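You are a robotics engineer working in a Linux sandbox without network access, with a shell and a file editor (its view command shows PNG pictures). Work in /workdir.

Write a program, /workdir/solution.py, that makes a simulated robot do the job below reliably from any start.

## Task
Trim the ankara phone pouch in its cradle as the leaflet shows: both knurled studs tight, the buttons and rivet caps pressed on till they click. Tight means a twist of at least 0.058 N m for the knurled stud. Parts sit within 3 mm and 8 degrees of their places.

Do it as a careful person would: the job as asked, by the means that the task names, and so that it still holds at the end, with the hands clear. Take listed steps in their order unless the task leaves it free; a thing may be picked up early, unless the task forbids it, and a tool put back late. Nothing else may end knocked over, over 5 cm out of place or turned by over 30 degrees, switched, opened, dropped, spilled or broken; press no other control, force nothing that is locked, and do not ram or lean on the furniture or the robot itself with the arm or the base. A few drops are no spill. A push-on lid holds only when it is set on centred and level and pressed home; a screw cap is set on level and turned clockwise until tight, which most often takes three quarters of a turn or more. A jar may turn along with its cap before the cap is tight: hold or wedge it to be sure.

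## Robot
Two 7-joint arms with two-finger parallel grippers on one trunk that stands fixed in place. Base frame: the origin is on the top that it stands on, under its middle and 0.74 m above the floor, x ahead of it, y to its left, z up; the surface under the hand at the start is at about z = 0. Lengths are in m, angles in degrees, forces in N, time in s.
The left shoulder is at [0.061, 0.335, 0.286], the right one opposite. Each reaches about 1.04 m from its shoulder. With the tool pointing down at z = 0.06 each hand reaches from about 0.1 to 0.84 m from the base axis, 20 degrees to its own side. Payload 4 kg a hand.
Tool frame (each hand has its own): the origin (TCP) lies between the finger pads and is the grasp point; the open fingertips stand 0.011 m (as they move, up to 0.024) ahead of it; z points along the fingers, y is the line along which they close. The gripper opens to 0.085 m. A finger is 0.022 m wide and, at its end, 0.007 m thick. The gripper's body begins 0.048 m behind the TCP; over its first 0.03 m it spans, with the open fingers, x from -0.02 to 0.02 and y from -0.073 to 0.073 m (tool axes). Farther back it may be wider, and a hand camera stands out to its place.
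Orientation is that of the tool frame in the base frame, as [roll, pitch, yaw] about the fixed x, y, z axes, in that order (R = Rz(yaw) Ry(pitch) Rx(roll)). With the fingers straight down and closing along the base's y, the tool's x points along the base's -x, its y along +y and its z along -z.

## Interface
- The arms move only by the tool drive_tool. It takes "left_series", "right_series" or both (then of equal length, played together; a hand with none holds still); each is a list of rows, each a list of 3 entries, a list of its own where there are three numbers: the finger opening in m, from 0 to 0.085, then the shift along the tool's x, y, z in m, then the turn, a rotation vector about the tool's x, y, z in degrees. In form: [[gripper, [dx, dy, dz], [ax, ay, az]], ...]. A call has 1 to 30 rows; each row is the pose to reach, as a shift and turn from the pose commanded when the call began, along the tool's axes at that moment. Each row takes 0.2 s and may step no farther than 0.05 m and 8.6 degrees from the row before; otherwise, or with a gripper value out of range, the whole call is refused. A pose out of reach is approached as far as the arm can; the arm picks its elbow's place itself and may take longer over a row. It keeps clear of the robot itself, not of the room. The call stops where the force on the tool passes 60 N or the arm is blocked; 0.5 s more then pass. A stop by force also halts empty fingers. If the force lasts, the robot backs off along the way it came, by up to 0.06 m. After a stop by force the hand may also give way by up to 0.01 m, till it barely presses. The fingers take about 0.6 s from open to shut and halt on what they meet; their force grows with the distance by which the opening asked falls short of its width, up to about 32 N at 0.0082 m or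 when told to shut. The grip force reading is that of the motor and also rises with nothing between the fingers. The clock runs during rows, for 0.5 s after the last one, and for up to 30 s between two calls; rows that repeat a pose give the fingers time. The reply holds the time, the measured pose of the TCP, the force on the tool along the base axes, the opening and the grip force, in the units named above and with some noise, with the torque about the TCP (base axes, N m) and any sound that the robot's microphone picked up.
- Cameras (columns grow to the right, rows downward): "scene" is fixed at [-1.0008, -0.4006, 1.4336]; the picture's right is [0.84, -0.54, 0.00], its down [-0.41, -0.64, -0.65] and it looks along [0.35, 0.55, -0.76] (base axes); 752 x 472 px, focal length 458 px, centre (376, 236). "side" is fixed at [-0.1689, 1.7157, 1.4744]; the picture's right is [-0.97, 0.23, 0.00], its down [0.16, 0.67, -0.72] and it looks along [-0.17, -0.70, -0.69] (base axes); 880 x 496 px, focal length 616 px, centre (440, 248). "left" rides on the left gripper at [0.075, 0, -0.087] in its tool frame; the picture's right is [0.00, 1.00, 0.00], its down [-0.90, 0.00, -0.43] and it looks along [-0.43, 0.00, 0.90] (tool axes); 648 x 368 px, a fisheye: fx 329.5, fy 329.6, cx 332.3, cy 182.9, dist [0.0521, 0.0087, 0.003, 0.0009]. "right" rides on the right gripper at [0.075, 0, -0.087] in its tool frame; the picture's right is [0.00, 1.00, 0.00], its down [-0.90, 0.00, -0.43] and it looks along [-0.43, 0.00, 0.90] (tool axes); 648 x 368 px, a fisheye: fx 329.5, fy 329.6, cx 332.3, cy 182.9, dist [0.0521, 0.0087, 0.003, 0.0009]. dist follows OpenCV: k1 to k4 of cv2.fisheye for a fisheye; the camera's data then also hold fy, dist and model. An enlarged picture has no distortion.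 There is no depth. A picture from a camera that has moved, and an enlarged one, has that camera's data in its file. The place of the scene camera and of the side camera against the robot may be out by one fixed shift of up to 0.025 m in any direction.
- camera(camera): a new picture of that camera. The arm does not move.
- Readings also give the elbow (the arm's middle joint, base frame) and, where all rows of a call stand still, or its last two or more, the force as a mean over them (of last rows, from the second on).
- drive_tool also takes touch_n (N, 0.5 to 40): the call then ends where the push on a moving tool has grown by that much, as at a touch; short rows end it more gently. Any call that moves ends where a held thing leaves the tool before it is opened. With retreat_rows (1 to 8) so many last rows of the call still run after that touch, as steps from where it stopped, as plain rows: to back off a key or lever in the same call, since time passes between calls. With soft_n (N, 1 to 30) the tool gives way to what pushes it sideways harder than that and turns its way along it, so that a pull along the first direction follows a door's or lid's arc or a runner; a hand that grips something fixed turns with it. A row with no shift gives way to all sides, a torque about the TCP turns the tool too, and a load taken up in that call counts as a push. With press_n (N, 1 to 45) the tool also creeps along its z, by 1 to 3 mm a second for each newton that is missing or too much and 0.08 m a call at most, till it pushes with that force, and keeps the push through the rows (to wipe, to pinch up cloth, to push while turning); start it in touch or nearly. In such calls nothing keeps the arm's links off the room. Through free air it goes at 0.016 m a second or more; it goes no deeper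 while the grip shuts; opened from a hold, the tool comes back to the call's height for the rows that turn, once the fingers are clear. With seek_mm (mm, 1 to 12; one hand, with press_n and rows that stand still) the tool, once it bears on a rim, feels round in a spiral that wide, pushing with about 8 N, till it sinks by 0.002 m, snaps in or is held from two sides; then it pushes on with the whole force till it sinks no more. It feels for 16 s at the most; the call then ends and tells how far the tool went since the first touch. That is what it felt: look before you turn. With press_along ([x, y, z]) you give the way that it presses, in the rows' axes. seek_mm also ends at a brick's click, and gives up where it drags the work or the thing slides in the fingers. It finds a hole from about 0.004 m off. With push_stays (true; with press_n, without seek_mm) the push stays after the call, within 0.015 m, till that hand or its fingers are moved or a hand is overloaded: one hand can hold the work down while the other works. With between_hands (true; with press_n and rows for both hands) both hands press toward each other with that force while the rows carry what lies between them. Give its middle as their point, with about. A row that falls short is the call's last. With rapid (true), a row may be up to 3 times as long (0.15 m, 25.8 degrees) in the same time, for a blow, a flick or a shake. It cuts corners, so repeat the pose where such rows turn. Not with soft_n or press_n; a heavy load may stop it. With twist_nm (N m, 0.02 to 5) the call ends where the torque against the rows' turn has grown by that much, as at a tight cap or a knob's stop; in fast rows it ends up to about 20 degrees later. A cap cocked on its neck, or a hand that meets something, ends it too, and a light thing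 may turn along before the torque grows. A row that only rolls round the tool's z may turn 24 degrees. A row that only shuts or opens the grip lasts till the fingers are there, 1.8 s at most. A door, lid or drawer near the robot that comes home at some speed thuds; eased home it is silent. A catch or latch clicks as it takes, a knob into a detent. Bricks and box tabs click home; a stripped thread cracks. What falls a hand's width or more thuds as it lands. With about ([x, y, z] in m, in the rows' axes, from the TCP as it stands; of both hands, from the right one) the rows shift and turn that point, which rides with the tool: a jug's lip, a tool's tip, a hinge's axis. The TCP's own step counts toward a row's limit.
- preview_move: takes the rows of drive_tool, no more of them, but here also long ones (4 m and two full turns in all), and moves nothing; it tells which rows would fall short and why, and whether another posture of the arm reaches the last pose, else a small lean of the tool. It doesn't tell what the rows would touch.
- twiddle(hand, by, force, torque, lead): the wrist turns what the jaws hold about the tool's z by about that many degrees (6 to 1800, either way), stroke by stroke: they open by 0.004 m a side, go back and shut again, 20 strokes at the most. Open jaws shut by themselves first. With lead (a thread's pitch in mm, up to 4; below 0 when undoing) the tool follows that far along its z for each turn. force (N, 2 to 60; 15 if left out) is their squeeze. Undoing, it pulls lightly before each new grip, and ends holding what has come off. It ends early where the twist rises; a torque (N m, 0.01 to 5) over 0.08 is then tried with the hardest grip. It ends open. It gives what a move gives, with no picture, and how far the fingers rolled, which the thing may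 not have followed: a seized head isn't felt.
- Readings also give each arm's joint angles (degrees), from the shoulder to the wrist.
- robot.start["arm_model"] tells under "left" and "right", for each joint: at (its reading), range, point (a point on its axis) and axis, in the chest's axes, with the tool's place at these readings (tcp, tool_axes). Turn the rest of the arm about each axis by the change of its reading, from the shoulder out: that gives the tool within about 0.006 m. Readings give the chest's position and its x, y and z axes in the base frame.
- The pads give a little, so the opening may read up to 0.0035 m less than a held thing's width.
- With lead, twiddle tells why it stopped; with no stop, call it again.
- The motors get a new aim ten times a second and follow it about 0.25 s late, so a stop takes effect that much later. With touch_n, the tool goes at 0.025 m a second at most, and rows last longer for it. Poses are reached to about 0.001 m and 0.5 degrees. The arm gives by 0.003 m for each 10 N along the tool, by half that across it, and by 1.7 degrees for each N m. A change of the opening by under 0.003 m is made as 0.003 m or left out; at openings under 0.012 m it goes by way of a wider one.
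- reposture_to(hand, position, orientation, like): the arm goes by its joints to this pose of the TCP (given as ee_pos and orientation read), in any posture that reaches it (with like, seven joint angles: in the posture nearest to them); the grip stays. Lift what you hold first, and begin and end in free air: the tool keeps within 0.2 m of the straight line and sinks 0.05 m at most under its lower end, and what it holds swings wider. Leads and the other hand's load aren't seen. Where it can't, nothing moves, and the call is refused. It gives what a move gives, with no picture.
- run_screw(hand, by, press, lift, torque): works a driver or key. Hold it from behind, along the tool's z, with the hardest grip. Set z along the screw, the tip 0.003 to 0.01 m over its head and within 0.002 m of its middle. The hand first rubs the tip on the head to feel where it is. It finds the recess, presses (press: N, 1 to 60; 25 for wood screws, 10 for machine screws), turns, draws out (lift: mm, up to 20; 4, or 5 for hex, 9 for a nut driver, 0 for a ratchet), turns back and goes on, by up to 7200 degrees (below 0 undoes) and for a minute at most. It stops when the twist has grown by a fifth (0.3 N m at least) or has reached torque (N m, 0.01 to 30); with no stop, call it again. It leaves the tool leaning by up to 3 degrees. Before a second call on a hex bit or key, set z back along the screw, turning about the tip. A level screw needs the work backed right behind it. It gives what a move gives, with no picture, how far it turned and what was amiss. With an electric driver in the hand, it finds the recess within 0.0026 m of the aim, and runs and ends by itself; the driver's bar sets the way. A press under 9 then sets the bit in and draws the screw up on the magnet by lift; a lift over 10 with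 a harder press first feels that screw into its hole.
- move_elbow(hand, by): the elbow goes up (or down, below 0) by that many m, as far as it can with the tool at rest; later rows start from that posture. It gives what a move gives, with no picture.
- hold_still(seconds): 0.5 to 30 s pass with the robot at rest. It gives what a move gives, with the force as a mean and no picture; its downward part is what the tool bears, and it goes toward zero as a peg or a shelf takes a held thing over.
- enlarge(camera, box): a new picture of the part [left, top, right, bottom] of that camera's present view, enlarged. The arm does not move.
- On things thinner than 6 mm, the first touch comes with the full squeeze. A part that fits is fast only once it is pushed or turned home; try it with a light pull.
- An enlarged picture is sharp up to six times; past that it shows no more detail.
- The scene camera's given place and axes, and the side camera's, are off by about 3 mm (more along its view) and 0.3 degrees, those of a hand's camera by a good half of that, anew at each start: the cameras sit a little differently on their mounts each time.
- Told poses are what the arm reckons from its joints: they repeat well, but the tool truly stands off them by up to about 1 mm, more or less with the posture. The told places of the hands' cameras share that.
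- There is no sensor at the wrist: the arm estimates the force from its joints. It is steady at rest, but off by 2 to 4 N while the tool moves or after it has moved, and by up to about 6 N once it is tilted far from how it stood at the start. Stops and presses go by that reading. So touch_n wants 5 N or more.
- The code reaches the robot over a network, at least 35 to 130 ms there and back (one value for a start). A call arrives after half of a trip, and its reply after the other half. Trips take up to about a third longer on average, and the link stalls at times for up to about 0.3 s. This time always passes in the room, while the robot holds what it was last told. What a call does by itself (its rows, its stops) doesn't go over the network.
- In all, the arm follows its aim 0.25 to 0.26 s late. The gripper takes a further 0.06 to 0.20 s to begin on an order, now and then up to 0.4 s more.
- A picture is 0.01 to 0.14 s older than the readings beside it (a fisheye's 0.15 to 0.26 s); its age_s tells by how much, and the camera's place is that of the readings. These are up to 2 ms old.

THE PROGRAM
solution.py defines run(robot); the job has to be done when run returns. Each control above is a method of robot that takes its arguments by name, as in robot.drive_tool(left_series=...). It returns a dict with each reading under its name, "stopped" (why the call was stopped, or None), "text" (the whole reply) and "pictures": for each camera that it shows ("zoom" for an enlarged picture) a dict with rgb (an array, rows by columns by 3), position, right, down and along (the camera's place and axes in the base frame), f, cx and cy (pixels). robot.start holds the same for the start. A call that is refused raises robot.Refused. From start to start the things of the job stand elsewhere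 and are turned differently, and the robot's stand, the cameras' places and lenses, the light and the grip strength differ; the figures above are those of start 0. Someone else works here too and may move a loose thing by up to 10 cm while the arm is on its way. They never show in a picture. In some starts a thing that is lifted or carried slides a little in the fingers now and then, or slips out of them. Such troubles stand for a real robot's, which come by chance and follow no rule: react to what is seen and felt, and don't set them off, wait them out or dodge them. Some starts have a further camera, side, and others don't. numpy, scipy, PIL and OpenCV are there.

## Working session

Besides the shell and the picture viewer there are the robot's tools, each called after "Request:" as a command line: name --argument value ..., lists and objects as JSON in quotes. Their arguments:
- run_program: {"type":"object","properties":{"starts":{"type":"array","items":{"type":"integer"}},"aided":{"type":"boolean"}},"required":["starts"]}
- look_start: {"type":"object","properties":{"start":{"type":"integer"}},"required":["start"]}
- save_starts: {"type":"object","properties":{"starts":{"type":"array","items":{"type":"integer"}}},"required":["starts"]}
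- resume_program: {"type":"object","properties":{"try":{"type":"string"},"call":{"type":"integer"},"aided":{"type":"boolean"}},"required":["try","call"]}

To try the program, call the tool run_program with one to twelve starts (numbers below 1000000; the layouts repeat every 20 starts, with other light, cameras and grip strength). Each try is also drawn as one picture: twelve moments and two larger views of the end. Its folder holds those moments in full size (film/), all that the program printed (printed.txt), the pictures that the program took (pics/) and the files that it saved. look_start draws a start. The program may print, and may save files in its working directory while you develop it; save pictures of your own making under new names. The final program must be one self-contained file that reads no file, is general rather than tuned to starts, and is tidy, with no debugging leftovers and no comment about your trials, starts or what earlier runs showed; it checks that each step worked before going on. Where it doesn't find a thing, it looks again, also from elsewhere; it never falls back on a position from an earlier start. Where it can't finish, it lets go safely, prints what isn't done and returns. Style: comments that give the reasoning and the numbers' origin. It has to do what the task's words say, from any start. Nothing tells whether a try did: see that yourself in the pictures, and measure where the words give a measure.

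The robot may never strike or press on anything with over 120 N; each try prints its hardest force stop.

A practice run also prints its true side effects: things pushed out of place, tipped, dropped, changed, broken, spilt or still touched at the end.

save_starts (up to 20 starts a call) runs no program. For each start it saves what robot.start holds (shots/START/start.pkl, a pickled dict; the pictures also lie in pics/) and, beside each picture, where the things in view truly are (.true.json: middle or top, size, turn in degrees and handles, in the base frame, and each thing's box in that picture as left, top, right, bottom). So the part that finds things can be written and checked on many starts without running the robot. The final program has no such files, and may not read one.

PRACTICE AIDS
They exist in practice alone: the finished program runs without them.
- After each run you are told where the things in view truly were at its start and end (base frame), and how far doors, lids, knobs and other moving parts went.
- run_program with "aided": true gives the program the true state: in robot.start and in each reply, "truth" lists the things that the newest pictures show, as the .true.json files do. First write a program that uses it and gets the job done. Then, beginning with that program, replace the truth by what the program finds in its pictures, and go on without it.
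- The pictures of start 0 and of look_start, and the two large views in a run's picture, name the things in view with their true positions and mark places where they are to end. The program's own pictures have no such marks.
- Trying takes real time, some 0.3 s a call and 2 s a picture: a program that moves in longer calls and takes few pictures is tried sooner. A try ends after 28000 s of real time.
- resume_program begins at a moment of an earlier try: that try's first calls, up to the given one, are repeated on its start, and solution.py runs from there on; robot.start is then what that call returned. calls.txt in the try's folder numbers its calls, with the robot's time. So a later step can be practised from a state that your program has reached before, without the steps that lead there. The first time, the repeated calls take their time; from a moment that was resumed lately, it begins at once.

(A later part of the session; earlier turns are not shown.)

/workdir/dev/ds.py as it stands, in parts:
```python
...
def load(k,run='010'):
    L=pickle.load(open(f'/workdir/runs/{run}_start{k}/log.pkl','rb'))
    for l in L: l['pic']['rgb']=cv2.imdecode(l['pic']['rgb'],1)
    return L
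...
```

```bash
cd /workdir; cat dev/src/60_job.py dev/trace.py dev/build.sh dev/ds.py dev/mont.py
```

```text
# --------------------------------------------------------------------------------- job

class Job:
    CARRY_Z = 0.09     # of the TCP: a held part then clears a stud on its post by 15 mm

    def __init__(self, robot):
        self.robot = robot
        self.right, self.left = Hand(robot, "right"), Hand(robot, "left")
        self.pouch = self.leaflet = None
        self.loose = {}        # kind -> likely poses of loose parts, best first
        self.mounted = []      # places whose part is on its pin

    # ---- getting about

    def route(self, start, goal):
        """Waypoints to a goal, over the parts.  The camera stands out 0.1 m, so the wrist turns
        only in a lane between the robot's trunk and the leaflet."""
        if start.near(goal, 0.075, 10):
            top = max(start.at[2], goal.at[2])
            return [start.raised(top), goal.raised(top), goal]
        far = self.leaflet.foot.at[0] - 0.135 if self.leaflet else 0.38
        ends = [s.raised(max(s.at[2], self.CARRY_Z)) for s in (start, goal)]
        lane = [s.shifted((np.clip(s.at[0], 0.22, far) - s.at[0]) * X) for s in ends]
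        return [ends[0], *lane, ends[1], goal]

    def travel(self, hand, goal, step=0.04, rest=2):
        self.clear_way_for(hand)
        hand.move(*self.route(hand.stance, goal), step=step, rest=rest)

    def park(self, hand):
        y = -0.3 if hand is self.right else 0.62
        if abs(hand.stance.at[1] - y) > 0.01 or hand.stance.at[2] < 0.25:
            yaw = np.clip(hand.stance.yaw, hand.easy_yaw - 60, hand.easy_yaw + 60)
            hand.move(*self.route(hand.stance, Stance(np.array([0.35, y, 0.3]), yaw)))

    def clear_way_for(self, hand):
        self.park(self.left if hand is self.right else self.right)

    def vantage(self, hand, point, yaws, distance):
        """A stance in reach, as upright as may be, from which a hand sees a point."""
        for lean in (0, 8, -8, 16, -16):
            for yaw in yaws:
                stance = facing(point, yaw, lean, distance)
                if hand.comfortable(stance) and hand.reaches(self.route(hand.stance, stance)):
                    return stance
        return None

    # ---- looking round

    def overview(self, hand, x, y, leans):
        """Wide pictures from 0.3 m up, steep and slanting, each also enlarged in two halves."""
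        views = []
        self.clear_way_for(hand)
        hand.gap = hand.OPEN
        for lean in leans:
            stance = Stance(np.array([x, y, 0.3]), 0.0, lean)
            if hand.reaches(self.route(hand.stance, stance)):
                self.travel(hand, stance)
                views += [hand.picture(), hand.enlarge([40, 0, 340, 230]),
                          hand.enlarge([324, 0, 624, 230])]
        return views

    def find_pouch(self):
        views = [hand.fisheye for hand in (self.right, self.left)]
        for y in (0.08, -0.15, 0.2):
            views += self.overview(self.right, 0.33, y, (22, -8))
            pose = spot_pouch([view for view in views if view.dist is not None])
            if pose:
                self.pouch = Pouch(pose)
                return views[2:]
        raise Trouble("the pouch is not to be seen")

    def survey(self, views=None):
        """Looks over the table within reach and lists where parts seem to be."""
        x, y = self.pouch.pose.at[:2]
        views = views or self.overview(self.right, x + 0.03, min(y - 0.07, 0.15), (22, -8))
        views += self.overview(self.right, x + 0.03, y - 0.31, (-8, 22))
        views += self.overview(self.left, x + 0.06, max(y + 0.33, 0.5), (22, 0))
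        self.leaflet = self.leaflet or Leaflet([v for v in views if v.dist is not None], self.pouch.pose)
        for kind in {place.kind for place in LEAFLET_STEPS if place not in self.mounted}:
            # A level of 11 mm cuts a stud on the table or on the board; the rest lie higher.
            level = Pose.level(x + 0.06, y - 0.06, 11 * MM if kind is STUD else 21 * MM)
            points = grid(level, 0.3, 0.48, 3 * MM if kind.flat else 1.5 * MM)
            self.loose[kind] = [(score, pose) for score, pose in candidates(views, kind, points, 12)
                                if self.may_be_loose(kind, pose.at)][:5]

    def may_be_loose(self, kind, point):
        """Rules out the leaflet's own pictures and the parts that are already on the pouch."""
        x, y, _ = self.leaflet.foot.local(point)
        return not (x > -4 * MM and abs(y) < 0.225 + 0.3 * x) and not any(
            place.kind.colour == kind.colour
            and block_of(place.kind, place.on(self.pouch.pose)).distance(point[None] * [1, 1, 0]) < 4 * MM
            for place in self.mounted)

    def calibrate(self, hand):
        """Corrects a hand camera's mount on the bare pins, and learns the pouch's print."""
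        views, poses = [], []
        self.clear_way_for(hand)
        hand.gap = hand.OPEN
        middle = self.pouch.pose.place([9 * MM, 0, 0])
        for distance in (0.12, 0.14):
            for yaw in (0, -90, -180) if hand is self.right else (-90, -180, -270):
                stance = self.vantage(hand, middle, [yaw, yaw - 30, yaw + 30], distance)
                if stance:
                    self.travel(hand, stance, rest=4)
                    view = hand.look(middle, 0.09)
                    share, pose = fit_pins(view, self.pouch.pose)
                    if share > SEEN:
                        views.append(view)
                        poses.append(pose)
            if len(views) >= 3:
                mount, pose, misfit = solve_mount(views, poses)
                if misfit < 0.5 * MM:
                    hand.mount, self.pouch.pose = mount, pose
                    for view in views:
                        self.pouch.learn(view, fit_outline([view], PINS, pose, SLIDE + RISE + SPIN)[1])
                    return
        raise Trouble(f"the {hand.side} camera does not make out the pins")

    def relocate(self, hand, point):
        """Finds the pouch anew round a point, in the frame of this hand as it stands."""
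        for radius in (0.06, 0.09):
            view = hand.look(point, radius)
            if self.pouch.locate(view):
                return view
        raise Trouble("the pouch's print is not recognised")

    # ---- choosing a grip

    def obstacles(self, but):
        """The fixture, the mounted parts and the loose ones, except the one at a point."""
        blocks = fixture_blocks(self.pouch.pose)
        blocks += [block_of(place.kind, place.on(self.pouch.pose)) for place in self.mounted]
        for kind, spots in self.loose.items():
            left = sum(place.kind is kind and place not in self.mounted for place in LEAFLET_STEPS)
            blocks += [block_of(kind, pose.shifted(-4 * MM * Z)) for _, pose in spots[:left]
                       if norm((pose.at - but)[:2]) > 14 * MM]
        return blocks

    def plan(self, place, pose, hands):
        """The best way in reach to take a part from a pose to its place: with room for the
        fingers at both ends, and as upright as the arm can do it."""
        kind, target = place.kind, place.on(self.pouch.pose)
        gap, blocks = grip_width(kind) + 2 * MARGIN, self.obstacles(pose.place(kind.middle))

        def cost(hand, stance, wanted):
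            if not all(hand.comfortable(s) for s in (stance, stance.shifted(0.07 * Z))):
                return math.inf
            short = max(0.0, wanted - clearance(stance, gap, blocks, self.leaflet)) / MM
            return short + 0.3 * short ** 2 + ((stance.yaw - hand.easy_yaw) / 130) ** 4

        plans = []
        for hand, lean, aside in itertools.product(hands, (0, 6, -6, 12, -12, 18, -18, 25, -25),
                                                   (0.0,) if kind.flat else (0.0, 4 * MM, -4 * MM)):
            base = (abs(lean) + 2 * (lean < 0)) / 4 + abs(aside) / (3 * MM)
            if plans and base > min(plan.cost for plan in plans) + 5:
                continue
            ends = {}
            for yaw in grip_yaws(kind, pose, hand):
                pick = grip_stance(kind, pose, yaw, lean, aside)
                pick_cost, held = cost(hand, pick, 5 * MM), pick.pose.inverse() @ pose
                for end in grip_yaws(kind, target, hand):
                    turned_by = end - yaw - (target.yaw - pose.yaw)
                    if pick_cost > 60 or (kind in (STRAP, TAB) and abs(wrap(turned_by)) > 90):
                        continue
                    drop = carrying(held, target, end, lean)
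                    if end not in ends or kind.flat:
                        ends[end] = cost(hand, drop.shifted(max(place.loose, 1.5) * MM * Z), 3 * MM)
                    plans.append(Plan(base + pick_cost + ends[end] + abs(end - yaw) / 300,
                                      hand, pick, drop, aside))
        for plan in sorted(plans, key=lambda plan: plan.cost)[:25]:
            if plan.cost < 60 and plan.hand.reaches(self.route(plan.hand.stance, plan.pick)
                                                    + self.route(plan.pick, plan.drop)):
                return plan
        return None

    # ---- taking a part

    def inspect(self, place, guess):
        """Measures a part close up; gives its pose and the plan for it, or None."""
        kind, hands = place.kind, (self.right, self.left)
        rough = Pose(guess.at - kind.middle, guess.axes)
        plan = self.plan(place, rough, hands) or self.plan(place, rough @ Pose.level(0, 0, 0, 180), hands)
        if not plan:
            return None
        hand = plan.hand
        hand.gap = hand.OPEN
        above = plan.pick.shifted(0.07 * Z)
        sideways = [above.shifted(d * above.pose.axes[:, 1]) for d in (0.06, -0.06)]
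        beside = max(sideways, key=lambda s: (clearance(s, hand.OPEN, [], self.leaflet) > 0.01,
                                              hand.comfortable(s), s.at[0]))
        views = []
        for stance in (beside, above):
            self.travel(hand, stance, rest=3)
            views.append(hand.look(guess.at, 0.022 + 0.55 * kind.size.max()))
        pose = measure(views, kind, guess.at)
        return pose and (pose, hand)

    def find(self, place):
        """A loose part for a place, and the hand that measured it."""
        kind = place.kind
        for _ in range(3):
            while self.loose.get(kind):
                found = self.inspect(place, self.loose[kind].pop(0)[1])
                if found:
                    return found
            self.survey()
        raise Trouble(f"no {kind.name} is to be seen")

    def refit(self, hand, kind, pose, reach):
        """A part's pose in a new picture, from a good guess; None if it is not there."""
        view = hand.look(pose.place(kind.middle), 0.55 * kind.size.max() + reach + 3 * MM)
        spin = SPIN if kind.flat else []
        tries = [slide_outline([view], kind, pose.nudged(np.r_[np.zeros(5), off]), reach)
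                 for off in ((-3, -1.5, 0, 1.5, 3) if spin else (0,))]
        share, pose = fit_outline([view], kind, max(tries, key=lambda t: t[0])[1], SLIDE + spin)
        return pose if share > 0.8 * SEEN else None

    def grip(self, hand, kind, pose, plan):
        """Grips a part and gives its pose in the tool's frame."""
        width = grip_width(kind)
        hand.gap = width + 2 * MARGIN
        height = kind.size[2] + 8 * MM
        self.travel(hand, plan.pick.shifted(height * Z), rest=3)
        seen = self.refit(hand, kind, pose, 3 * MM)
        if not seen:
            raise Trouble(f"the {kind.name} is no longer where it was")
        stance = grip_stance(kind, seen, plan.pick.yaw + wrap(seen.yaw - pose.yaw), plan.pick.lean,
                             plan.aside)
        hand.move(stance.shifted(height * Z))
        hand.settle(stance.at + height * Z, tolerance=0.6 * MM)
        if hand.sink(height, step=3 * MM, force=8):
            raise Trouble(f"the fingers met something beside the {kind.name}")
        hand.settle(stance.at, tolerance=0.5 * MM)
        # 5 mm short of the width squeezes with about 27 N, which marks none of the parts.
        hand.set_gap(width - 5 * MM)
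        self.check_hold(hand, kind)
        # The closing fingers centre the part between them.
        held = hand.tool.inverse() @ seen
        held.at[1] -= held.place(kind.middle)[1]
        seen = self.refit(hand, kind, hand.tool @ held, 1.5 * MM)
        return hand.tool.inverse() @ seen if seen else held

    def check_hold(self, hand, kind):
        if not -4 * MM < hand.read("finger_gap") - grip_width(kind) < 3 * MM:
            raise Trouble(f"the {kind.name} is not in the fingers")

    # ---- setting it on its pins

    def set_down(self, hand, place, held, drop):
        """Carries a held part to its place and lowers it until it sits on its pins."""
        kind = place.kind
        hover = (place.pin + 4) * MM
        hand.lift(0.012, step=0.004)
        self.travel(hand, drop.shifted(hover * Z), step=0.025, rest=3)
        for _ in range(4):
            self.check_hold(hand, kind)
            self.relocate(hand, place.on(self.pouch.pose).at)
            seen = self.refit(hand, kind, hand.tool @ held, 2.5 * MM) or hand.tool @ held
            held, target = hand.tool.inverse() @ seen, place.on(self.pouch.pose)
            askew = wrap(target.yaw - seen.yaw, 180) if kind.flat else 0.0
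            hand.move(Stance(hand.stance.at + target.at - seen.at + (hover - 2 * MM) * Z,
                             hand.stance.yaw + askew, hand.stance.lean), rest=1)
            hand.settle(target.at + (hover - 2 * MM) * Z, held.at)
            hand.sink(hover + (1 - place.loose) * MM)
            if self.on_pins(hand, place, held):
                return
            hand.back_off(hover + target.at[2] - (hand.tool @ held).at[2])
        raise Trouble(f"the {kind.name} does not go onto its pin")

    def on_pins(self, hand, place, held):
        """A part that missed stands on the tips, 4 mm or more higher than one that went on."""
        height = (hand.tool @ held).at[2] - place.on(self.pouch.pose).at[2]
        return height < (place.loose + 2.4) * MM

    def let_go(self, hand, kind):
        hand.set_gap(grip_width(kind) + 1.5 * MARGIN)
        hand.back_off(0.02)

    def height_on_pins(self, hand, place):
        """How far above its seat a picture shows a part; None if it does not show it there."""
        kind = place.kind
        self.travel(hand, hand.stance.raised(POUCH_Z + 0.085), rest=3)
        self.relocate(hand, place.on(self.pouch.pose).at)
        target = place.on(self.pouch.pose)
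        view = hand.look(target.place(kind.middle), 0.55 * kind.size.max() + 8 * MM)
        tries = [slide_outline([view], kind, target.shifted(rise * MM * Z), 0.35 * MM)
                 for rise in np.arange(-1, place.pin + 1, 0.5)]
        pose = max(tries, key=lambda t: t[0])[1]
        share, fitted = fit_outline([view], kind, pose, SLIDE + (SPIN if kind.flat else []))
        if share < 0.8 * SEEN:
            return None
        # The part is on the pin's axis, so where the line of sight to it passes that axis.
        sight = fitted.at - view.camera.at
        along = (target.at - view.camera.at)[:2] @ sight[:2] / (sight[:2] @ sight[:2])
        return view.camera.at[2] + along * sight[2] - target.at[2]

    # ---- fastening

    def upright_over(self, place, hand, gap, height, yaws):
        """Brings fingertips, straight down, a height over a seat; with this hand if it can."""
        seat = place.on(self.pouch.pose).at
        for hand in (hand, self.right, self.left):
            for yaw in yaws(hand):
                stance = Stance(seat + (height + fingertip(gap)) * Z, yaw)
                if hand.comfortable(stance) and hand.reaches(
                        self.route(hand.stance, stance) + [stance.shifted(-0.012 * Z)]):
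                    hand.gap = gap
                    self.travel(hand, stance, rest=3)
                    self.relocate(hand, seat)
                    return hand
        raise Trouble(f"no hand reaches straight down on the {place.kind.name}")

    def press_home(self, hand, place):
        """Presses a button or cap with the shut fingertips until it clicks.  The grip alone
        could not: a part slides in it at about 27 N."""
        height = place.kind.size[2] + 7 * MM
        hand = self.upright_over(place, hand, 0.0, height, lambda hand: [
            hand.stance.yaw, hand.easy_yaw, hand.easy_yaw - 60, hand.easy_yaw + 60])
        for _ in range(3):
            heard = hand.clicks
            hand.settle(place.on(self.pouch.pose).at + (height + fingertip(0.0)) * Z, tolerance=0.5 * MM)
            hand.sink(10 * MM)
            for force in (25, 45):
                if hand.clicks == heard:
                    hand.push(force, 1.4)
            hand.back_off(8 * MM)
            if hand.clicks > heard:
                return hand
        raise Trouble(f"the {place.kind.name} does not click")

    def screw_home(self, place):
        """Runs a stud down its post and tightens it."""
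        width = grip_width(STUD)
        hand = self.upright_over(place, self.right, width + 2 * MARGIN, 0.022, lambda hand: [-10.0])
        # At 5 mm over the strap the fingertips hold the knurl all the way down, and they pass
        # over the strap's own pin and D-ring.
        axis = place.on(self.pouch.pose).at + (5 * MM + fingertip(width)) * Z
        hand.settle(axis + 0.017 * Z)
        if hand.sink(0.017, step=3 * MM, force=8):
            raise Trouble("the fingers met something beside the stud")
        # The thread's 4.7 mm at a pitch of 0.7 mm are 2400 degrees.  Long strokes with a light
        # grip do most of them; twiddle, which feels the twist, does the rest.
        for _ in range(8):
            hand.settle(axis)
            start = hand.stance
            end = Stance(start.at - 0.5 * MM * Z, start.yaw - 240)
            hand.set_gap(width - 3.5 * MM)
            hand.play([Stance(start.at, start.yaw - 23.5 * k) for k in range(1, 11)])
            hand.set_gap(width + 1.5 * MARGIN)
            hand.play([Stance(start.at, start.yaw - 23.5 * k) for k in range(9, -1, -1)])
        hand.move(Stance(hand.stance.at, -90.0))
        stops = 0
        for _ in range(8):
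            hand.set_gap(width + 1.5 * MARGIN)
            hand.settle(axis)
            hand.set_gap(width - 3.5 * MM)
            hand.note(self.robot.twiddle(hand=hand.side, by=540, force=20, torque=0.11, lead=0.7))
            hand.resync()
            hand.gap = hand.read("finger_gap")
            hand.move(Stance(hand.stance.at, hand.stance.yaw))
            stops = stops + 1 if "rose to the torque" in hand.reply["text"] else 0
            if stops == 2:
                hand.set_gap(width + 2 * MARGIN)
                hand.back_off(0.02)
                return hand
        raise Trouble("the stud does not come tight")

    # ---- the whole

    def mount(self, place):
        kind = place.kind
        pose, hand = self.find(place)
        plan = self.plan(place, pose, [hand])
        if not plan:
            raise Trouble(f"there is no room to grip the {kind.name}")
        held = self.grip(hand, kind, pose, plan)
        heard = hand.clicks
        self.set_down(hand, place, held, plan.drop)
        self.let_go(hand, kind)
        height = self.height_on_pins(hand, place)
        if height is None or height > (place.loose + 2.4) * MM:
            raise Trouble(f"the {kind.name} is not on its pin")
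        self.mounted.append(place)
        if kind is STUD:
            hand = self.screw_home(place)
            self.height_on_pins(hand, place)
        elif not kind.flat and hand.clicks == heard:
            hand = self.press_home(hand, place)
            self.height_on_pins(hand, place)

    def trim(self):
        self.survey(self.find_pouch())
        self.calibrate(self.left)
        self.calibrate(self.right)
        for place in LEAFLET_STEPS:
            try:
                self.mount(place)
            except Trouble as trouble:
                print(place.kind.name, trouble)
                for hand in (self.left, self.right):
                    hand.set_gap(hand.gap + 0.012)
                    hand.back_off(0.03)
        self.park(self.left)
        self.park(self.right)


def run(robot):
    Job(robot).trim()


# ---- development tracing (not part of the final program)
import time as _time, traceback as _tb
_F = open("trace.txt", "w"); _S = dict(n=0, t=0.0, depth=0, truth=[])
def _fmt(v):
    if isinstance(v, Pose):
        return "P(%.1f,%.1f,%.1f y%.1f t%.1f)" % (*(v.at * 1000), v.yaw, math.degrees(math.acos(np.clip(v.axes[2, 2], -1, 1))))
    if isinstance(v, Stance): return "S(%.1f,%.1f,%.1f y%.0f l%.0f)" % (*(v.at * 1000), v.yaw, v.lean)
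    if isinstance(v, Plan): return "Plan(%.1f %s %s %s a%.0f)" % (v.cost, v.hand.side, _fmt(v.pick), _fmt(v.drop), v.aside * 1000)
    if isinstance(v, Hand): return v.side[0].upper()
    if isinstance(v, Kind): return v.name.split()[0]
    if isinstance(v, Place): return v.kind.name.split()[0] + str(v.seat[1])
    if isinstance(v, View): return "V"
    if isinstance(v, np.ndarray): return str(np.round(v * 1000, 1).tolist()) if v.size < 7 else "A"
    if isinstance(v, (float, np.floating)): return "%.4g" % v
    if isinstance(v, (list, tuple)): return "[" + ",".join(_fmt(x) for x in v[:4]) + "]"
    if isinstance(v, Job) or callable(v): return ""
    return str(v)[:40]
def _log(s):
    _F.write("%4d %5.0f %s%s\n" % (_S["n"], _S["t"], " " * _S["depth"], s)); _F.flush()
def _wrap(f, name, extra=None, enter=False):
    def g(*a, **k):
        if enter: _log("> %s %s" % (name, " ".join(_fmt(x) for x in a)))
        _S["depth"] += 1; t0 = _time.process_time()
        try: r = f(*a, **k)
        except Exception as e:
            _S["depth"] -= 1; _log("!! %s %s: %s" % (name, type(e).__name__, e)); raise
        _S["depth"] -= 1; dt = _time.process_time() - t0
        if not enter or r is not None:
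            _log("%s %s -> %s%s%s" % (name, "" if enter else " ".join(_fmt(x) for x in a), _fmt(r), extra(a, r) if extra else "", " cpu%.1f" % dt if dt > 1.5 and not enter else ""))
        return r
    return g
def _truth(a, r):
    ks = [x.kind if isinstance(x, Place) else x for x in a if isinstance(x, (Kind, Place))]
    if not ks: return ""
    key = {"closing": "tab", "pocket": "band"}.get(ks[0].name.split()[0], ks[0].name.split()[0])
    return "  TRUE " + " ".join("%s y%s t%s" % (np.round(np.array(t["centre"]) * 1000).astype(int).tolist(), t["yaw"], t.get("tilt")) for t in _S["truth"] if key in t["name"] and "pouch" not in t["name"]) if _S["truth"] else ""
for _n in ("find_pouch", "survey", "calibrate", "mount", "grip", "set_down", "press_home", "screw_home", "inspect", "tip_over", "recover", "put_aside", "review", "fasten"):
    if hasattr(Job, _n): setattr(Job, _n, _wrap(getattr(Job, _n), _n, None, True))
for _n in ("plan", "refit", "height_on_pins"):
    if hasattr(Job, _n): setattr(Job, _n, _wrap(getattr(Job, _n), _n, _truth if _n != "plan" else None))
Job.on_pins = _wrap(Job.on_pins, "on_pins", lambda a, r: " h=%.1f F=%s" % (((a[1].tool @ a[3]).at[2] - a[2].on(a[0].pouch.pose).at[2]) * 1000, a[1].read("wrist_force")))
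Job.check_hold = _wrap(Job.check_hold, "hold", lambda a, r: " gap %.1f F %.0f" % (a[1].read("finger_gap") * 1000, a[1].read("grasp_force")))
_loc = Pouch.locate
def _locate(s, v):
    r = _loc(s, v); _log("locate %s %s" % (r, _fmt(s.pose))); return r
Pouch.locate = _locate
_fo = fit_outline
def fit_outline(v, k, p, free):
    r = _fo(v, k, p, free); _S.setdefault("q", []).append("%.2f" % r[0]); return r
_log0 = _log
def _log(s):
    q = _S.pop("q", None); _log0(s + (" q=" + ",".join(q[-6:]) if q else ""))
measure = _wrap(measure, "measure", _truth); solve_mount = _wrap(solve_mount, "solve_mount")
_settle = Hand.settle
def _st(s, goal, offset=np.zeros(3), **k):
    n = _S["n"]; _settle(s, goal, offset, **k); e = goal - s.tool.place(offset)
    if norm(e[:2]) > 0.0005 or _S["n"] - n > 2: _log("settle %d calls, left %s" % (_S["n"] - n, _fmt(e)))
Hand.settle = _st
class _Robot:
    def __init__(s, r): s._r, s.start, s.Refused = r, r.start, r.Refused
    def __getattr__(s, name):
        def call(**k):
            _S["n"] += 1
            r = getattr(s._r, name)(**k); _S["t"] = r.get("t", _S["t"])
            if r.get("truth"): _S["truth"] = r["truth"]
            side = k.get("hand") or ("left" if "left_series" in k else "right")
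            if name == "preview_move":
                if "every row is in reach" not in r["text"]: _log("preview: " + r["text"][:130].replace("\n", " "))
            elif name == "twiddle" or r.get("heard") or "press_n" in k or (r.get("stopped") and "touch_n" not in k):
                _log("%s %s z=%s F=%s heard=%s rolled=%s stop=%s" % (name, {x: k[x] for x in k if "series" not in x and x != "hand"}, r.get(side + "_ee_pos"), r.get(side + "_wrist_force"), r.get("heard"), r.get("fingers rolled"), str(r.get("stopped"))[:90]))
            return r
        return call
_run = run
def run(robot):
    try: globals().get("_experiment", _run)(_Robot(robot))
    except Exception: _log(_tb.format_exc()); print(_tb.format_exc()[-600:])
#!/bin/bash
# usage: dev/build.sh [extra.py]  -> solution.py (extra is appended, for experiments)
cd /workdir && cat dev/src/*.py $1 > solution.py && cat dev/src/*.py > dev/sol.py
import pickle,cv2,numpy as np
np.set_printoptions(precision=4,suppress=True,linewidth=170)
STARTS=[1,3,4,7,9,10,11,15]
def load(k,run='010'):
    L=pickle.load(open(f'/workdir/runs/{run}_start{k}/log.pkl','rb'))
    for l in L: l['pic']['rgb']=cv2.imdecode(l['pic']['rgb'],1)
    return L
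def grid(ims,cols,out='view/a.png'):
    h=max(i.shape[0] for i in ims);w=max(i.shape[1] for i in ims)
    W=np.zeros((h*((len(ims)+cols-1)//cols),w*cols,3),np.uint8)
    for k,i in enumerate(ims):
        if i.ndim==2: i=np.dstack([i]*3)
        W[k//cols*h:k//cols*h+i.shape[0],k%cols*w:k%cols*w+i.shape[1]]=i
    cv2.imwrite('/workdir/'+out,W[...,::-1])

def view(l,mount=None):
    from sol import View,Pose,Rotation
    tool=Pose(np.array(l['tcp']),Rotation.from_euler('xyz',l['rpy'],degrees=True).as_matrix())
    return View(l['pic'],tool,mount or Pose(np.zeros(3)))
def truth(L):
    T={}
    for l in L:
        for t in l['truth'] or []: T[(t['name'],tuple(t['centre']))]=t
    return list(T.values())
import sys,glob
from PIL import Image, ImageDraw
def mont(files,out,cols=3,size=None,rot=180):
    ims=[Image.open(f).convert('RGB').rotate(rot) for f in files]
    if size: ims=[i.resize((size,int(i.height*size/i.width)),Image.LANCZOS) for i in ims]
    w=max(i.width for i in ims);h=max(i.height for i in ims)
    W=Image.new('RGB',(w*cols,h*((len(ims)+cols-1)//cols)))
    for k,(i,f) in enumerate(zip(ims,files)):
        ImageDraw.Draw(i).text((4,4),f.split('/')[-1],fill=(255,255,0))
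        W.paste(i,((k%cols)*w,(k//cols)*h))
    W.save(out)
if __name__=='__main__':
    run=sys.argv[1]; cols=int(sys.argv[2]); size=int(sys.argv[3])
    d=glob.glob(f'runs/{run}*')[0]
    files=[sorted(glob.glob(f'{d}/pics/{int(n):03d}_*.png'))[0] for n in sys.argv[4:]]
    mont(files,'view/a.png',cols,size)
```

View /workdir/start0/pics/000_scene.png

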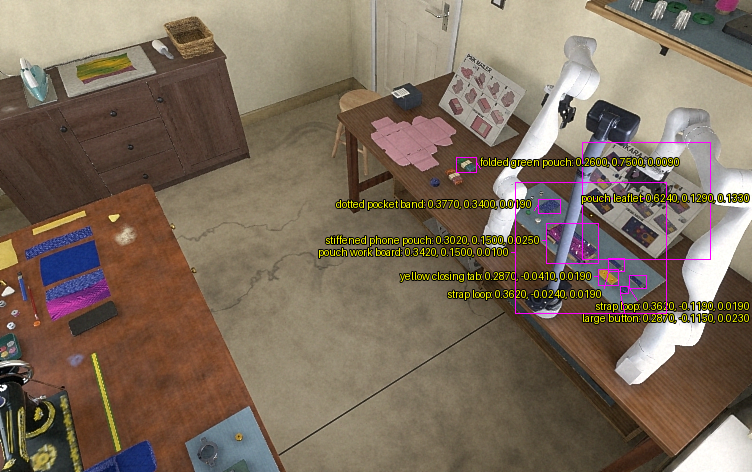

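```bash
cd /workdir; ls runs/011_start1 | head -20; wc -l runs/011_start1/trace.txt; grep -v "settle\|preview" runs/011_start1/trace.txt | cut -c1-210 | head -120
```

```text
calls.txt
film
film.png
pics
printed.txt
solution.py
trace.txt
488 runs/011_start1/trace.txt
   0     0 > find_pouch 
  11     9 find_pouch  -> [V,V,V,V]
  11     9 > survey  [V,V,V,V]
  32    24 > calibrate  L
  41    45  solve_mount [V,V,V] [P(300.1,150.8,28.8 y-90.2 t0.6),P(303.0,149.9,28.2 y-90.1 t0.2),P(302.5,146.8,28.0 y-90.1 t0.5)] -> [P(-1.6,1.1,1.1 y-0.0 t0.1),P(301.3,148.7,27.0 y-90.1 t0.0),9.962e-05] q=0.57
  41    45 > calibrate  R q=0.57,0.52,0.69
  51    62  solve_mount [V,V,V] [P(303.1,149.9,27.4 y-90.1 t0.3),P(302.7,149.0,27.6 y-90.1 t0.3),P(301.8,149.7,27.7 y-90.1 t0.1)] -> [P(0.8,-0.2,0.5 y0.0 t0.0),P(302.4,149.8,27.0 y-90.1 t0.0),9.734e-05] q=0.83,
  51    62 > mount  strap35 q=0.82,0.70,0.68
  51    62  > inspect  strap35 P(362.5,-15.5,21.0 y90.0 t0.0)
  54    62   plan  strap35 P(362.5,-15.5,19.0 y90.0 t0.0) [R,L] -> Plan(2.0 right S(362.5,-18.5,44.5 y-270 l0) S(337.4,104.7,52.5 y-90 l0) a0)
  58    69   measure [V,V] strap [362.5, -15.5, 21.0] -> P(362.6,-14.8,17.0 y-90.1 t0.0)  TRUE [362, -24, 19] y-90.0 t0 [362, -119, 19] y-90.0 t0 q=0.84,0.84,0.84,0.69,0.69
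  58    69  inspect  -> [P(362.6,-14.8,17.0 y-90.1 t0.0),R]
  59    69  plan  strap35 P(362.6,-14.8,17.0 y-90.1 t0.0) [R] -> Plan(0.0 right S(362.6,-11.8,41.3 y-90 l0) S(337.4,104.7,51.3 y-90 l0) a0)
  59    69  > grip  R strap P(362.6,-14.8,17.0 y-90.1 t0.0) Plan(0.0 right S(362.6,-11.8,41.3 y-90 l0) S(337.4,104.7,51.3 y-90 l0) a0)
  61    76   refit  R strap P(362.6,-14.8,17.0 y-90.1 t0.0) 0.003 -> P(362.4,-15.1,17.0 y-89.9 t0.0)  TRUE [362, -24, 19] y-90.0 t0 [362, -119, 19] y-90.0 t0 q=0.95
  64    80   hold  R strap -> None gap 20.0 F 13
  65    80   refit  R strap P(362.5,-15.1,17.0 y-89.9 t0.0) 0.0015 -> P(362.7,-15.1,17.0 y-90.0 t0.0)  TRUE [362, -24, 19] y-90.0 t1 [362, -119, 19] y-90.0 t0 q=0.88
  65    80  grip  -> P(-3.0,0.1,24.9 y180.0 t179.8)
  65    80  > set_down  R strap35 P(-3.0,0.1,24.9 y180.0 t179.8) S(337.4,104.7,51.3 y-90 l0)
  67    84   hold  R strap -> None gap 20.0 F 13
  68    84   locate True P(302.3,149.9,27.2 y-90.0 t0.0)
  69    84   refit  R strap P(337.3,101.5,43.6 y-90.0 t0.0) 0.0025 -> P(337.1,101.4,43.6 y-90.1 t0.0)  TRUE [337, 93, 46] y-90.0 t1 [362, -119, 19] y-90.0 t0 q=0.75
  71    89   on_pins  R strap35 P(-3.2,0.0,24.9 y-179.9 t179.8) -> True h=-0.4 F=[-0.9, 0.6, 0.2]
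  75    93   locate True P(302.3,149.6,26.7 y-90.1 t0.0)
  76    93  height_on_pins  R strap35 -> 0.0006518  TRUE [337, 93, 29] y-90.0 t0 [362, -119, 19] y-90.0 t0 q=0.84
  76    93 > mount  strap-35
  76    93  > inspect  strap-35 P(344.5,338.5,21.0 y90.0 t0.0)
  83    93   plan  strap-35 P(344.5,338.5,19.0 y90.0 t0.0) [R,L] -> Plan(17.4 right S(344.5,332.9,45.5 y-90 l6) S(267.2,107.2,53.3 y-270 l6) a0)
  87    99   measure [V,V] strap [344.5, 338.5, 21.0] -> None  TRUE [337, 93, 29] y-90.0 t0 [362, -119, 19] y-90.0 t0 q=0.31,0.18,0.15,0.18,0.19,0.15
  87    99  > inspect  strap-35 P(362.5,-108.5,21.0 y90.0 t0.0)
  90    99   plan  strap-35 P(362.5,-108.5,19.0 y90.0 t0.0) [R,L] -> Plan(2.0 right S(362.5,-111.5,44.5 y-270 l0) S(267.2,104.7,52.3 y-90 l0) a0)
  95   109   measure [V,V] strap [362.5, -108.5, 21.0] -> P(362.6,-110.0,17.0 y-90.1 t0.0)  TRUE [337, 93, 29] y-90.0 t0 [362, -119, 19] y-90.0 t0 q=0.94,0.94,0.94,0.83,0.94
  95   109  inspect  -> [P(362.6,-110.0,17.0 y-90.1 t0.0),R]
  96   109  plan  strap-35 P(362.6,-110.0,17.0 y-90.1 t0.0) [R] -> Plan(0.0 right S(362.6,-107.0,41.3 y-90 l0) S(267.2,104.7,51.1 y-90 l0) a0)
  96   109  > grip  R strap P(362.6,-110.0,17.0 y-90.1 t0.0) Plan(0.0 right S(362.6,-107.0,41.3 y-90 l0) S(267.2,104.7,51.1 y-90 l0) a0)
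  98   116   refit  R strap P(362.6,-110.0,17.0 y-90.1 t0.0) 0.003 -> P(362.2,-110.0,17.0 y-89.9 t0.0)  TRUE [337, 93, 29] y-90.0 t0 [362, -119, 19] y-90.0 t0 q=0.94
 103   121   hold  R strap -> None gap 20.0 F 13
 104   121   refit  R strap P(362.6,-110.0,17.0 y-89.9 t0.0) 0.0015 -> P(362.5,-110.5,17.0 y-90.0 t0.0)  TRUE [337, 93, 29] y-90.0 t0 [362, -119, 19] y-90.0 t1 q=0.81
 104   121  grip  -> P(-3.8,-0.1,24.1 y179.9 t179.7)
 104   121  > set_down  R strap-35 P(-3.8,-0.1,24.1 y179.9 t179.7) S(267.2,104.7,51.1 y-90 l0)
 106   125   drive_tool {} z=[0.2742, 0.0885, 0.089] F=[0.3, -2.0, -0.5] heard=None rolled=None stop=stopped in row 12 (right hand): the held thing left the tool; the commanded pose is now th
 106   125  !! set_down Trouble: the right arm stopped: stopped in row 12 (right hand): the held thing left the tool; the commanded pose is now the measured one
 106   125 !! mount Trouble: the right arm stopped: stopped in row 12 (right hand): the held thing left the tool; the commanded pose is now the measured one
 110   131 > mount  knurled35
 110   131  > inspect  knurled35 P(404.5,-141.5,11.0 y0.0 t0.0)
 111   131   plan  knurled35 P(404.5,-141.5,5.0 y0.0 t0.0) [R,L] -> Plan(20.3 right S(404.5,-141.5,31.5 y-135 l0) S(337.2,96.6,57.2 y-135 l0) a0) cpu1.9
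 115   138   measure [V,V] knurled [404.5, -141.5, 11.0] -> P(402.5,-137.2,9.0 y0.0 t0.0)  TRUE [221, -142, 15] y-71.0 t0 [402, -137, 15] y8.0 t0 q=0.68,0.39,0.35,0.45,0.47
 115   138  inspect  -> [P(402.5,-137.2,9.0 y0.0 t0.0),R]
 116   138  plan  knurled35 P(402.5,-137.2,9.0 y0.0 t0.0) [R] -> Plan(1.4 right S(399.6,-140.0,35.5 y-135 l0) S(334.4,93.8,57.2 y-135 l0) a4)
 116   138  > grip  R knurled P(402.5,-137.2,9.0 y0.0 t0.0) Plan(1.4 right S(399.6,-140.0,35.5 y-135 l0) S(334.4,93.8,57.2 y-135 l0) a4)
 118   141   refit  R knurled P(402.5,-137.2,9.0 y0.0 t0.0) 0.003 -> P(402.6,-137.2,9.0 y0.0 t0.0)  TRUE [221, -142, 15] y-71.0 t0 [402, -137, 15] y8.0 t0 q=0.71
 124   148   hold  R knurled -> None gap 14.7 F 20
 125   148   refit  R knurled P(402.3,-136.9,9.0 y0.0 t0.0) 0.0015 -> P(402.2,-137.1,9.0 y0.0 t0.0)  TRUE [221, -142, 15] y-71.0 t0 [402, -137, 15] y8.0 t0 q=0.82
 125   148  grip  -> P(3.6,0.0,25.8 y45.0 t179.9)
 125   148  > set_down  R knurled35 P(3.6,0.0,25.8 y45.0 t179.9) S(334.4,93.8,57.2 y-135 l0)
 127   154   hold  R knurled -> None gap 14.7 F 19
 128   154   locate True P(302.4,149.8,26.9 y-90.1 t0.0)
 129   154   refit  R knurled P(337.0,96.2,44.2 y0.0 t0.0) 0.0025 -> P(337.2,95.8,44.2 y0.0 t0.0)  TRUE [221, -142, 15] y-71.0 t0 [337, 96, 50] y8.0 t0 q=0.78
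 135   162   on_pins  R knurled35 P(3.4,0.5,25.8 y45.0 t179.9) -> True h=4.4 F=[-1.1, 0.4, -0.3]
 139   166   locate True P(302.3,150.2,26.9 y-90.1 t0.0)
 140   166  height_on_pins  R knurled35 -> 0.004022  TRUE [221, -142, 15] y-71.0 t0 [337, 97, 41] y8.0 t0 q=0.75
 140   166  > screw_home  knurled35
 143   171   locate True P(302.5,150.1,26.9 y-90.0 t0.0)
 212   322   twiddle {'by': 540, 'force': 20, 'torque': 0.11, 'lead': 0.7} z=[0.3373, 0.0956, 0.0601] F=[-0.7, 1.5, -1.2] heard=None rolled=370.0 stop=the twist at the wrist rose to the torque asked for
 220   340   twiddle {'by': 540, 'force': 20, 'torque': 0.11, 'lead': 0.7} z=[0.3363, 0.0959, 0.0609] F=[-1.6, 0.5, -1.7] heard=None rolled=2.0 stop=the twist at the wrist rose to the torque asked for
 228   359   twiddle {'by': 540, 'force': 20, 'torque': 0.11, 'lead': 0.7} z=[0.3376, 0.0969, 0.0605] F=[-1.3, 0.6, -2.0] heard=None rolled=2.0 stop=the twist at the wrist rose to the torque asked for
 232   373   twiddle {'by': 540, 'force': 20, 'torque': 0.11, 'lead': 0.7} z=[0.3377, 0.0964, 0.0602] F=[-1.2, 1.4, -1.2] heard=None rolled=2.0 stop=the twist at the wrist rose to the torque asked for
 240   394   twiddle {'by': 540, 'force': 20, 'torque': 0.11, 'lead': 0.7} z=[0.3366, 0.0959, 0.0604] F=[-2.0, -0.2, -2.6] heard=None rolled=48.0 stop=the twist at the wrist rose to the torque asked for
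 245   409   twiddle {'by': 540, 'force': 20, 'torque': 0.11, 'lead': 0.7} z=[0.3377, 0.0976, 0.06] F=[-2.0, 1.5, -3.6] heard=None rolled=1.0 stop=the twist at the wrist rose to the torque asked for
 253   427   twiddle {'by': 540, 'force': 20, 'torque': 0.11, 'lead': 0.7} z=[0.3376, 0.0974, 0.0607] F=[-2.2, 0.7, -1.4] heard=None rolled=2.0 stop=the twist at the wrist rose to the torque asked for
 261   445   twiddle {'by': 540, 'force': 20, 'torque': 0.11, 'lead': 0.7} z=[0.3367, 0.0978, 0.0595] F=[-1.5, -0.4, -2.5] heard=None rolled=1.0 stop=the twist at the wrist rose to the torque asked for
 262   446  !! screw_home Trouble: the stud does not come tight
 262   446 !! mount Trouble: the stud does not come tight
 266   451 > mount  knurled-35
 266   451  > inspect  knurled-35 P(220.0,-141.5,11.0 y0.0 t0.0)
 291   451   plan  knurled-35 P(220.0,-141.5,5.0 y0.0 t0.0) [R,L] -> None
 316   451   plan  knurled-35 P(220.0,-141.5,5.0 y180.0 t0.0) [R,L] -> None cpu1.5
 316   451  > inspect  knurled-35 P(413.5,-128.0,11.0 y0.0 t0.0)
 320   451   plan  knurled-35 P(413.5,-128.0,5.0 y0.0 t0.0) [R,L] -> Plan(20.4 right S(413.5,-128.0,31.5 y-165 l0) S(267.5,97.1,57.3 y-165 l0) a0) cpu1.9
 324   466   measure [V,V] knurled [413.5, -128.0, 11.0] -> None  TRUE [221, -142, 15] y-71.0 t0 [336, 98, 37] y-18.0 t0
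 324   466  > inspect  knurled-35 P(395.5,-128.0,11.0 y0.0 t0.0)
 326   466   plan  knurled-35 P(395.5,-128.0,5.0 y0.0 t0.0) [R,L] -> Plan(20.3 right S(395.5,-128.0,31.5 y-135 l0) S(267.5,97.1,57.3 y-135 l0) a0) cpu1.8
 330   473   measure [V,V] knurled [395.5, -128.0, 11.0] -> None  TRUE [221, -142, 15] y-71.0 t0 [336, 98, 37] y-18.0 t0
 330   473  > inspect  knurled-35 P(229.0,-155.0,11.0 y0.0 t0.0)
 331   473   plan  knurled-35 P(229.0,-155.0,5.0 y0.0 t0.0) [R,L] -> Plan(20.3 left S(229.0,-155.0,31.5 y-165 l0) S(267.5,97.1,57.3 y-165 l0) a0)
 336   485   measure [V,V] knurled [229.0, -155.0, 11.0] -> P(220.2,-143.4,9.0 y0.0 t0.0)  TRUE [221, -142, 15] y-71.0 t0 [336, 98, 37] y-18.0 t0 q=0.50,0.28,0.34,0.34,0.43
 336   485  inspect  -> [P(220.2,-143.4,9.0 y0.0 t0.0),L]
 337   485  plan  knurled-35 P(220.2,-143.4,9.0 y0.0 t0.0) [L] -> Plan(0.0 left S(220.2,-143.4,35.5 y-165 l0) S(267.5,97.1,57.3 y-165 l0) a0)
 337   485  > grip  L knurled P(220.2,-143.4,9.0 y0.0 t0.0) Plan(0.0 left S(220.2,-143.4,35.5 y-165 l0) S(267.5,97.1,57.3 y-165 l0) a0)
 339   488   refit  L knurled P(220.2,-143.4,9.0 y0.0 t0.0) 0.003 -> P(220.2,-143.4,9.0 y0.0 t0.0)  TRUE [221, -142, 15] y-71.0 t0 [336, 98, 37] y-18.0 t0 q=0.81
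 343   493   hold  L knurled -> None gap 14.7 F 20
 344   493   refit  L knurled P(220.3,-143.8,9.0 y-0.0 t0.0) 0.0015 -> P(220.8,-145.3,9.0 y-0.0 t0.0)  TRUE [222, -144, 15] y-70.0 t0 [336, 98, 37] y-18.0 t0 q=0.85
 344   493  grip  -> P(0.2,1.5,26.4 y15.0 t179.8)
 344   493  > set_down  L knurled-35 P(0.2,1.5,26.4 y15.0 t179.8) S(267.5,97.1,57.3 y-165 l0)
 346   498   hold  L knurled -> None gap 14.7 F 19
 347   498   locate True P(301.7,149.1,27.0 y-91.0 t0.0)
 348   498   refit  L knurled P(267.3,95.3,45.5 y-0.0 t0.0) 0.0025 -> P(267.1,95.1,45.5 y-0.0 t0.0)  TRUE [268, 97, 52] y-70.0 t0 [336, 98, 37] y-18.0 t0 q=0.85
 354   506   on_pins  L knurled-35 P(-0.1,1.7,26.4 y15.0 t179.8) -> True h=4.0 F=[0.3, 0.0, -0.7]
 358   510   locate True P(301.6,148.7,27.1 y-90.9 t0.0)
 359   510  height_on_pins  L knurled-35 -> 0.003869  TRUE [267, 98, 41] y-70.0 t0 [337, 97, 37] y-18.0 t0 q=0.71
 359   510  > screw_home  knurled-35
 364   516   locate True P(301.8,149.0,26.8 y-90.9 t0.0)
 418   659   twiddle {'by': 540, 'force': 20, 'torque': 0.11, 'lead': 0.7} z=[0.2657, 0.0968, 0.0594] F=[-1.3, -1.0, -0.4] heard=None rolled=359.0 stop=the twist at the wrist rose to the torque asked for
 426   677   twiddle {'by': 540, 'force': 20, 'torque': 0.11, 'lead': 0.7} z=[0.2656, 0.0972, 0.0602] F=[-0.9, 1.6, 0.1] heard=None rolled=1.0 stop=the twist at the wrist rose to the torque asked for
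 434   698   twiddle {'by': 540, 'force': 20, 'torque': 0.11, 'lead': 0.7} z=[0.2662, 0.0963, 0.0593] F=[0.1, -0.9, 0.3] heard=None rolled=48.0 stop=the twist at the wrist rose to the torque asked for
 440   714   twiddle {'by': 540, 'force': 20, 'torque': 0.11, 'lead': 0.7} z=[0.2661, 0.0969, 0.0599] F=[1.3, 1.2, -2.7] heard=None rolled=1.0 stop=the twist at the wrist rose to the torque asked for
 448   735   twiddle {'by': 540, 'force': 20, 'torque': 0.11, 'lead': 0.7} z=[0.2664, 0.0968, 0.0608] F=[0.0, 0.1, -1.5] heard=None rolled=48.0 stop=the twist at the wrist rose to the torque asked for
 456   752   twiddle {'by': 540, 'force': 20, 'torque': 0.11, 'lead': 0.7} z=[0.2659, 0.0965, 0.0603] F=[0.1, 0.0, 0.9] heard=None rolled=2.0 stop=the twist at the wrist rose to the torque asked for
 460   766   twiddle {'by': 540, 'force': 20, 'torque': 0.11, 'lead': 0.7} z=[0.2658, 0.0967, 0.0601] F=[0.6, -2.0, -2.8] heard=None rolled=1.0 stop=the twist at the wrist rose to the torque asked for
 464   795   twiddle {'by': 540, 'force': 20, 'torque': 0.11, 'lead': 0.7} z=[0.2659, 0.0969, 0.0588] F=[0.4, 1.0, -1.0] heard=None rolled=141.0 stop=the twist at the wrist rose to the torque asked for
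 465   796  !! screw_home Trouble: the stud does not come tight
 465   796 !! mount Trouble: the stud does not come tight
 469   801 > mount  closing0
 469   801  > inspect  closing0 P(287.5,-42.5,21.0 y84.0 t0.0)
 485   801   plan  closing0 P(287.5,-42.5,19.0 y84.0 t0.0) [R,L] -> Plan(7.9 right S(278.6,-41.6,40.2 y-186 l25) S(309.9,94.9,48.0 y-1 l25) a0)
 486   806  !! inspect Trouble: the left arm fell short of its aim
 486   806 !! mount Trouble: the left arm fell short of its aim
 490   812 > mount  large0
 490   812  > inspect  large0 P(287.5,-117.5,21.0 y0.0 t0.0)
 494   812   plan  large0 P(287.5,-117.5,15.5 y0.0 t0.0) [R,L] -> Plan(0.0 right S(287.5,-117.5,39.4 y-150 l0) S(301.2,111.0,54.7 y-151 l0) a0)
```

```bash
cd /workdir; ls shots | head -30; python3 -c "
import json,glob
for k in [0]:
    f=glob.glob(f'shots/{k}/pics/*scene.true.json')+glob.glob(f'shots/{k}/*scene*.true.json')
    print(f)
    d=json.load(open(f[0]))
    for t in (d if isinstance(d,list) else d['things']): print({k:v for k,v in t.items() if k!='box'})
" | cut -c1-200
```

```text
0
1
10
11
12
13
14
15
16
17
18
19
2
3
4
5
6
7
8
9
['shots/0/pics/000_scene.true.json']
{'name': 'dotted pocket band', 'centre': [0.377, 0.34, 0.019], 'size': [0.048, 0.09, 0.004], 'yaw': -90.0, 'tilt': 0, 'foot_top_z': [0.017, 0.021]}
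{'name': 'yellow closing tab', 'centre': [0.287, -0.041, 0.019], 'size': [0.068, 0.04, 0.004], 'yaw': -90.0, 'tilt': 0, 'foot_top_z': [0.017, 0.021]}
{'name': 'strap loop', 'centre': [0.362, -0.024, 0.019], 'size': [0.066, 0.028, 0.004], 'yaw': -90.0, 'tilt': 0, 'foot_top_z': [0.017, 0.021]}
{'name': 'strap loop', 'centre': [0.362, -0.119, 0.019], 'size': [0.066, 0.028, 0.004], 'yaw': -90.0, 'tilt': 0, 'foot_top_z': [0.017, 0.021]}
{'name': 'knurled stud', 'centre': [0.439, 0.242, 0.015], 'size': [0.015, 0.015, 0.012], 'yaw': -71.0, 'tilt': 0, 'foot_top_z': [0.009, 0.021]}
{'name': 'knurled stud', 'centre': [0.499, 0.212, 0.006], 'size': [0.015, 0.015, 0.012], 'yaw': 173.0, 'tilt': 0, 'foot_top_z': [0.0, 0.012]}
{'name': 'rivet cap', 'centre': [0.407, 0.415, 0.021], 'size': [0.014, 0.014, 0.008], 'yaw': -90.0, 'tilt': 0, 'foot_top_z': [0.017, 0.026]}
{'name': 'rivet cap', 'centre': [0.352, 0.415, 0.021], 'size': [0.014, 0.014, 0.008], 'yaw': -90.0, 'tilt': 0, 'foot_top_z': [0.017, 0.026]}
{'name': 'large button', 'centre': [0.287, -0.115, 0.023], 'size': [0.027, 0.027, 0.011], 'yaw': -90.0, 'tilt': 0, 'foot_top_z': [0.017, 0.028]}
{'name': 'green covered button', 'centre': [0.272, 0.36, 0.022], 'size': [0.021, 0.021, 0.01], 'yaw': -90.0, 'tilt': 0, 'foot_top_z': [0.017, 0.027]}
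{'name': 'orange covered button', 'centre': [0.272, 0.415, 0.022], 'size': [0.021, 0.021, 0.01], 'yaw': -90.0, 'tilt': 0, 'foot_top_z': [0.017, 0.027]}
{'name': 'white covered button', 'centre': [0.272, 0.305, 0.022], 'size': [0.021, 0.021, 0.01], 'yaw': -90.0, 'tilt': 0, 'foot_top_z': [0.017, 0.027]}
{'name': 'stiffened phone pouch', 'centre': [0.302, 0.15, 0.025], 'size': [0.18, 0.1, 0.031], 'yaw': -90.0, 'tilt': 0, 'foot_top_z': [0.009, 0.04]}
{'name': 'pouch work board', 'centre': [0.342, 0.15, 0.01], 'size': [0.64, 0.26, 0.02], 'yaw': -90.0, 'tilt': 0, 'foot_top_z': [0.0, 0.02]}
{'name': 'pouch leaflet', 'centre': [0.624, 0.129, 0.133], 'size': [0.42, 0.193, 0.265], 'yaw': -89.0, 'tilt': 0, 'foot_top_z': [0.0, 0.265]}
{'name': 'folded green pouch', 'centre': [0.26, 0.75, 0.009], 'size': [0.096, 0.046, 0.018], 'yaw': -86.0, 'tilt': 0, 'foot_top_z': [0.0, 0.018]}
```

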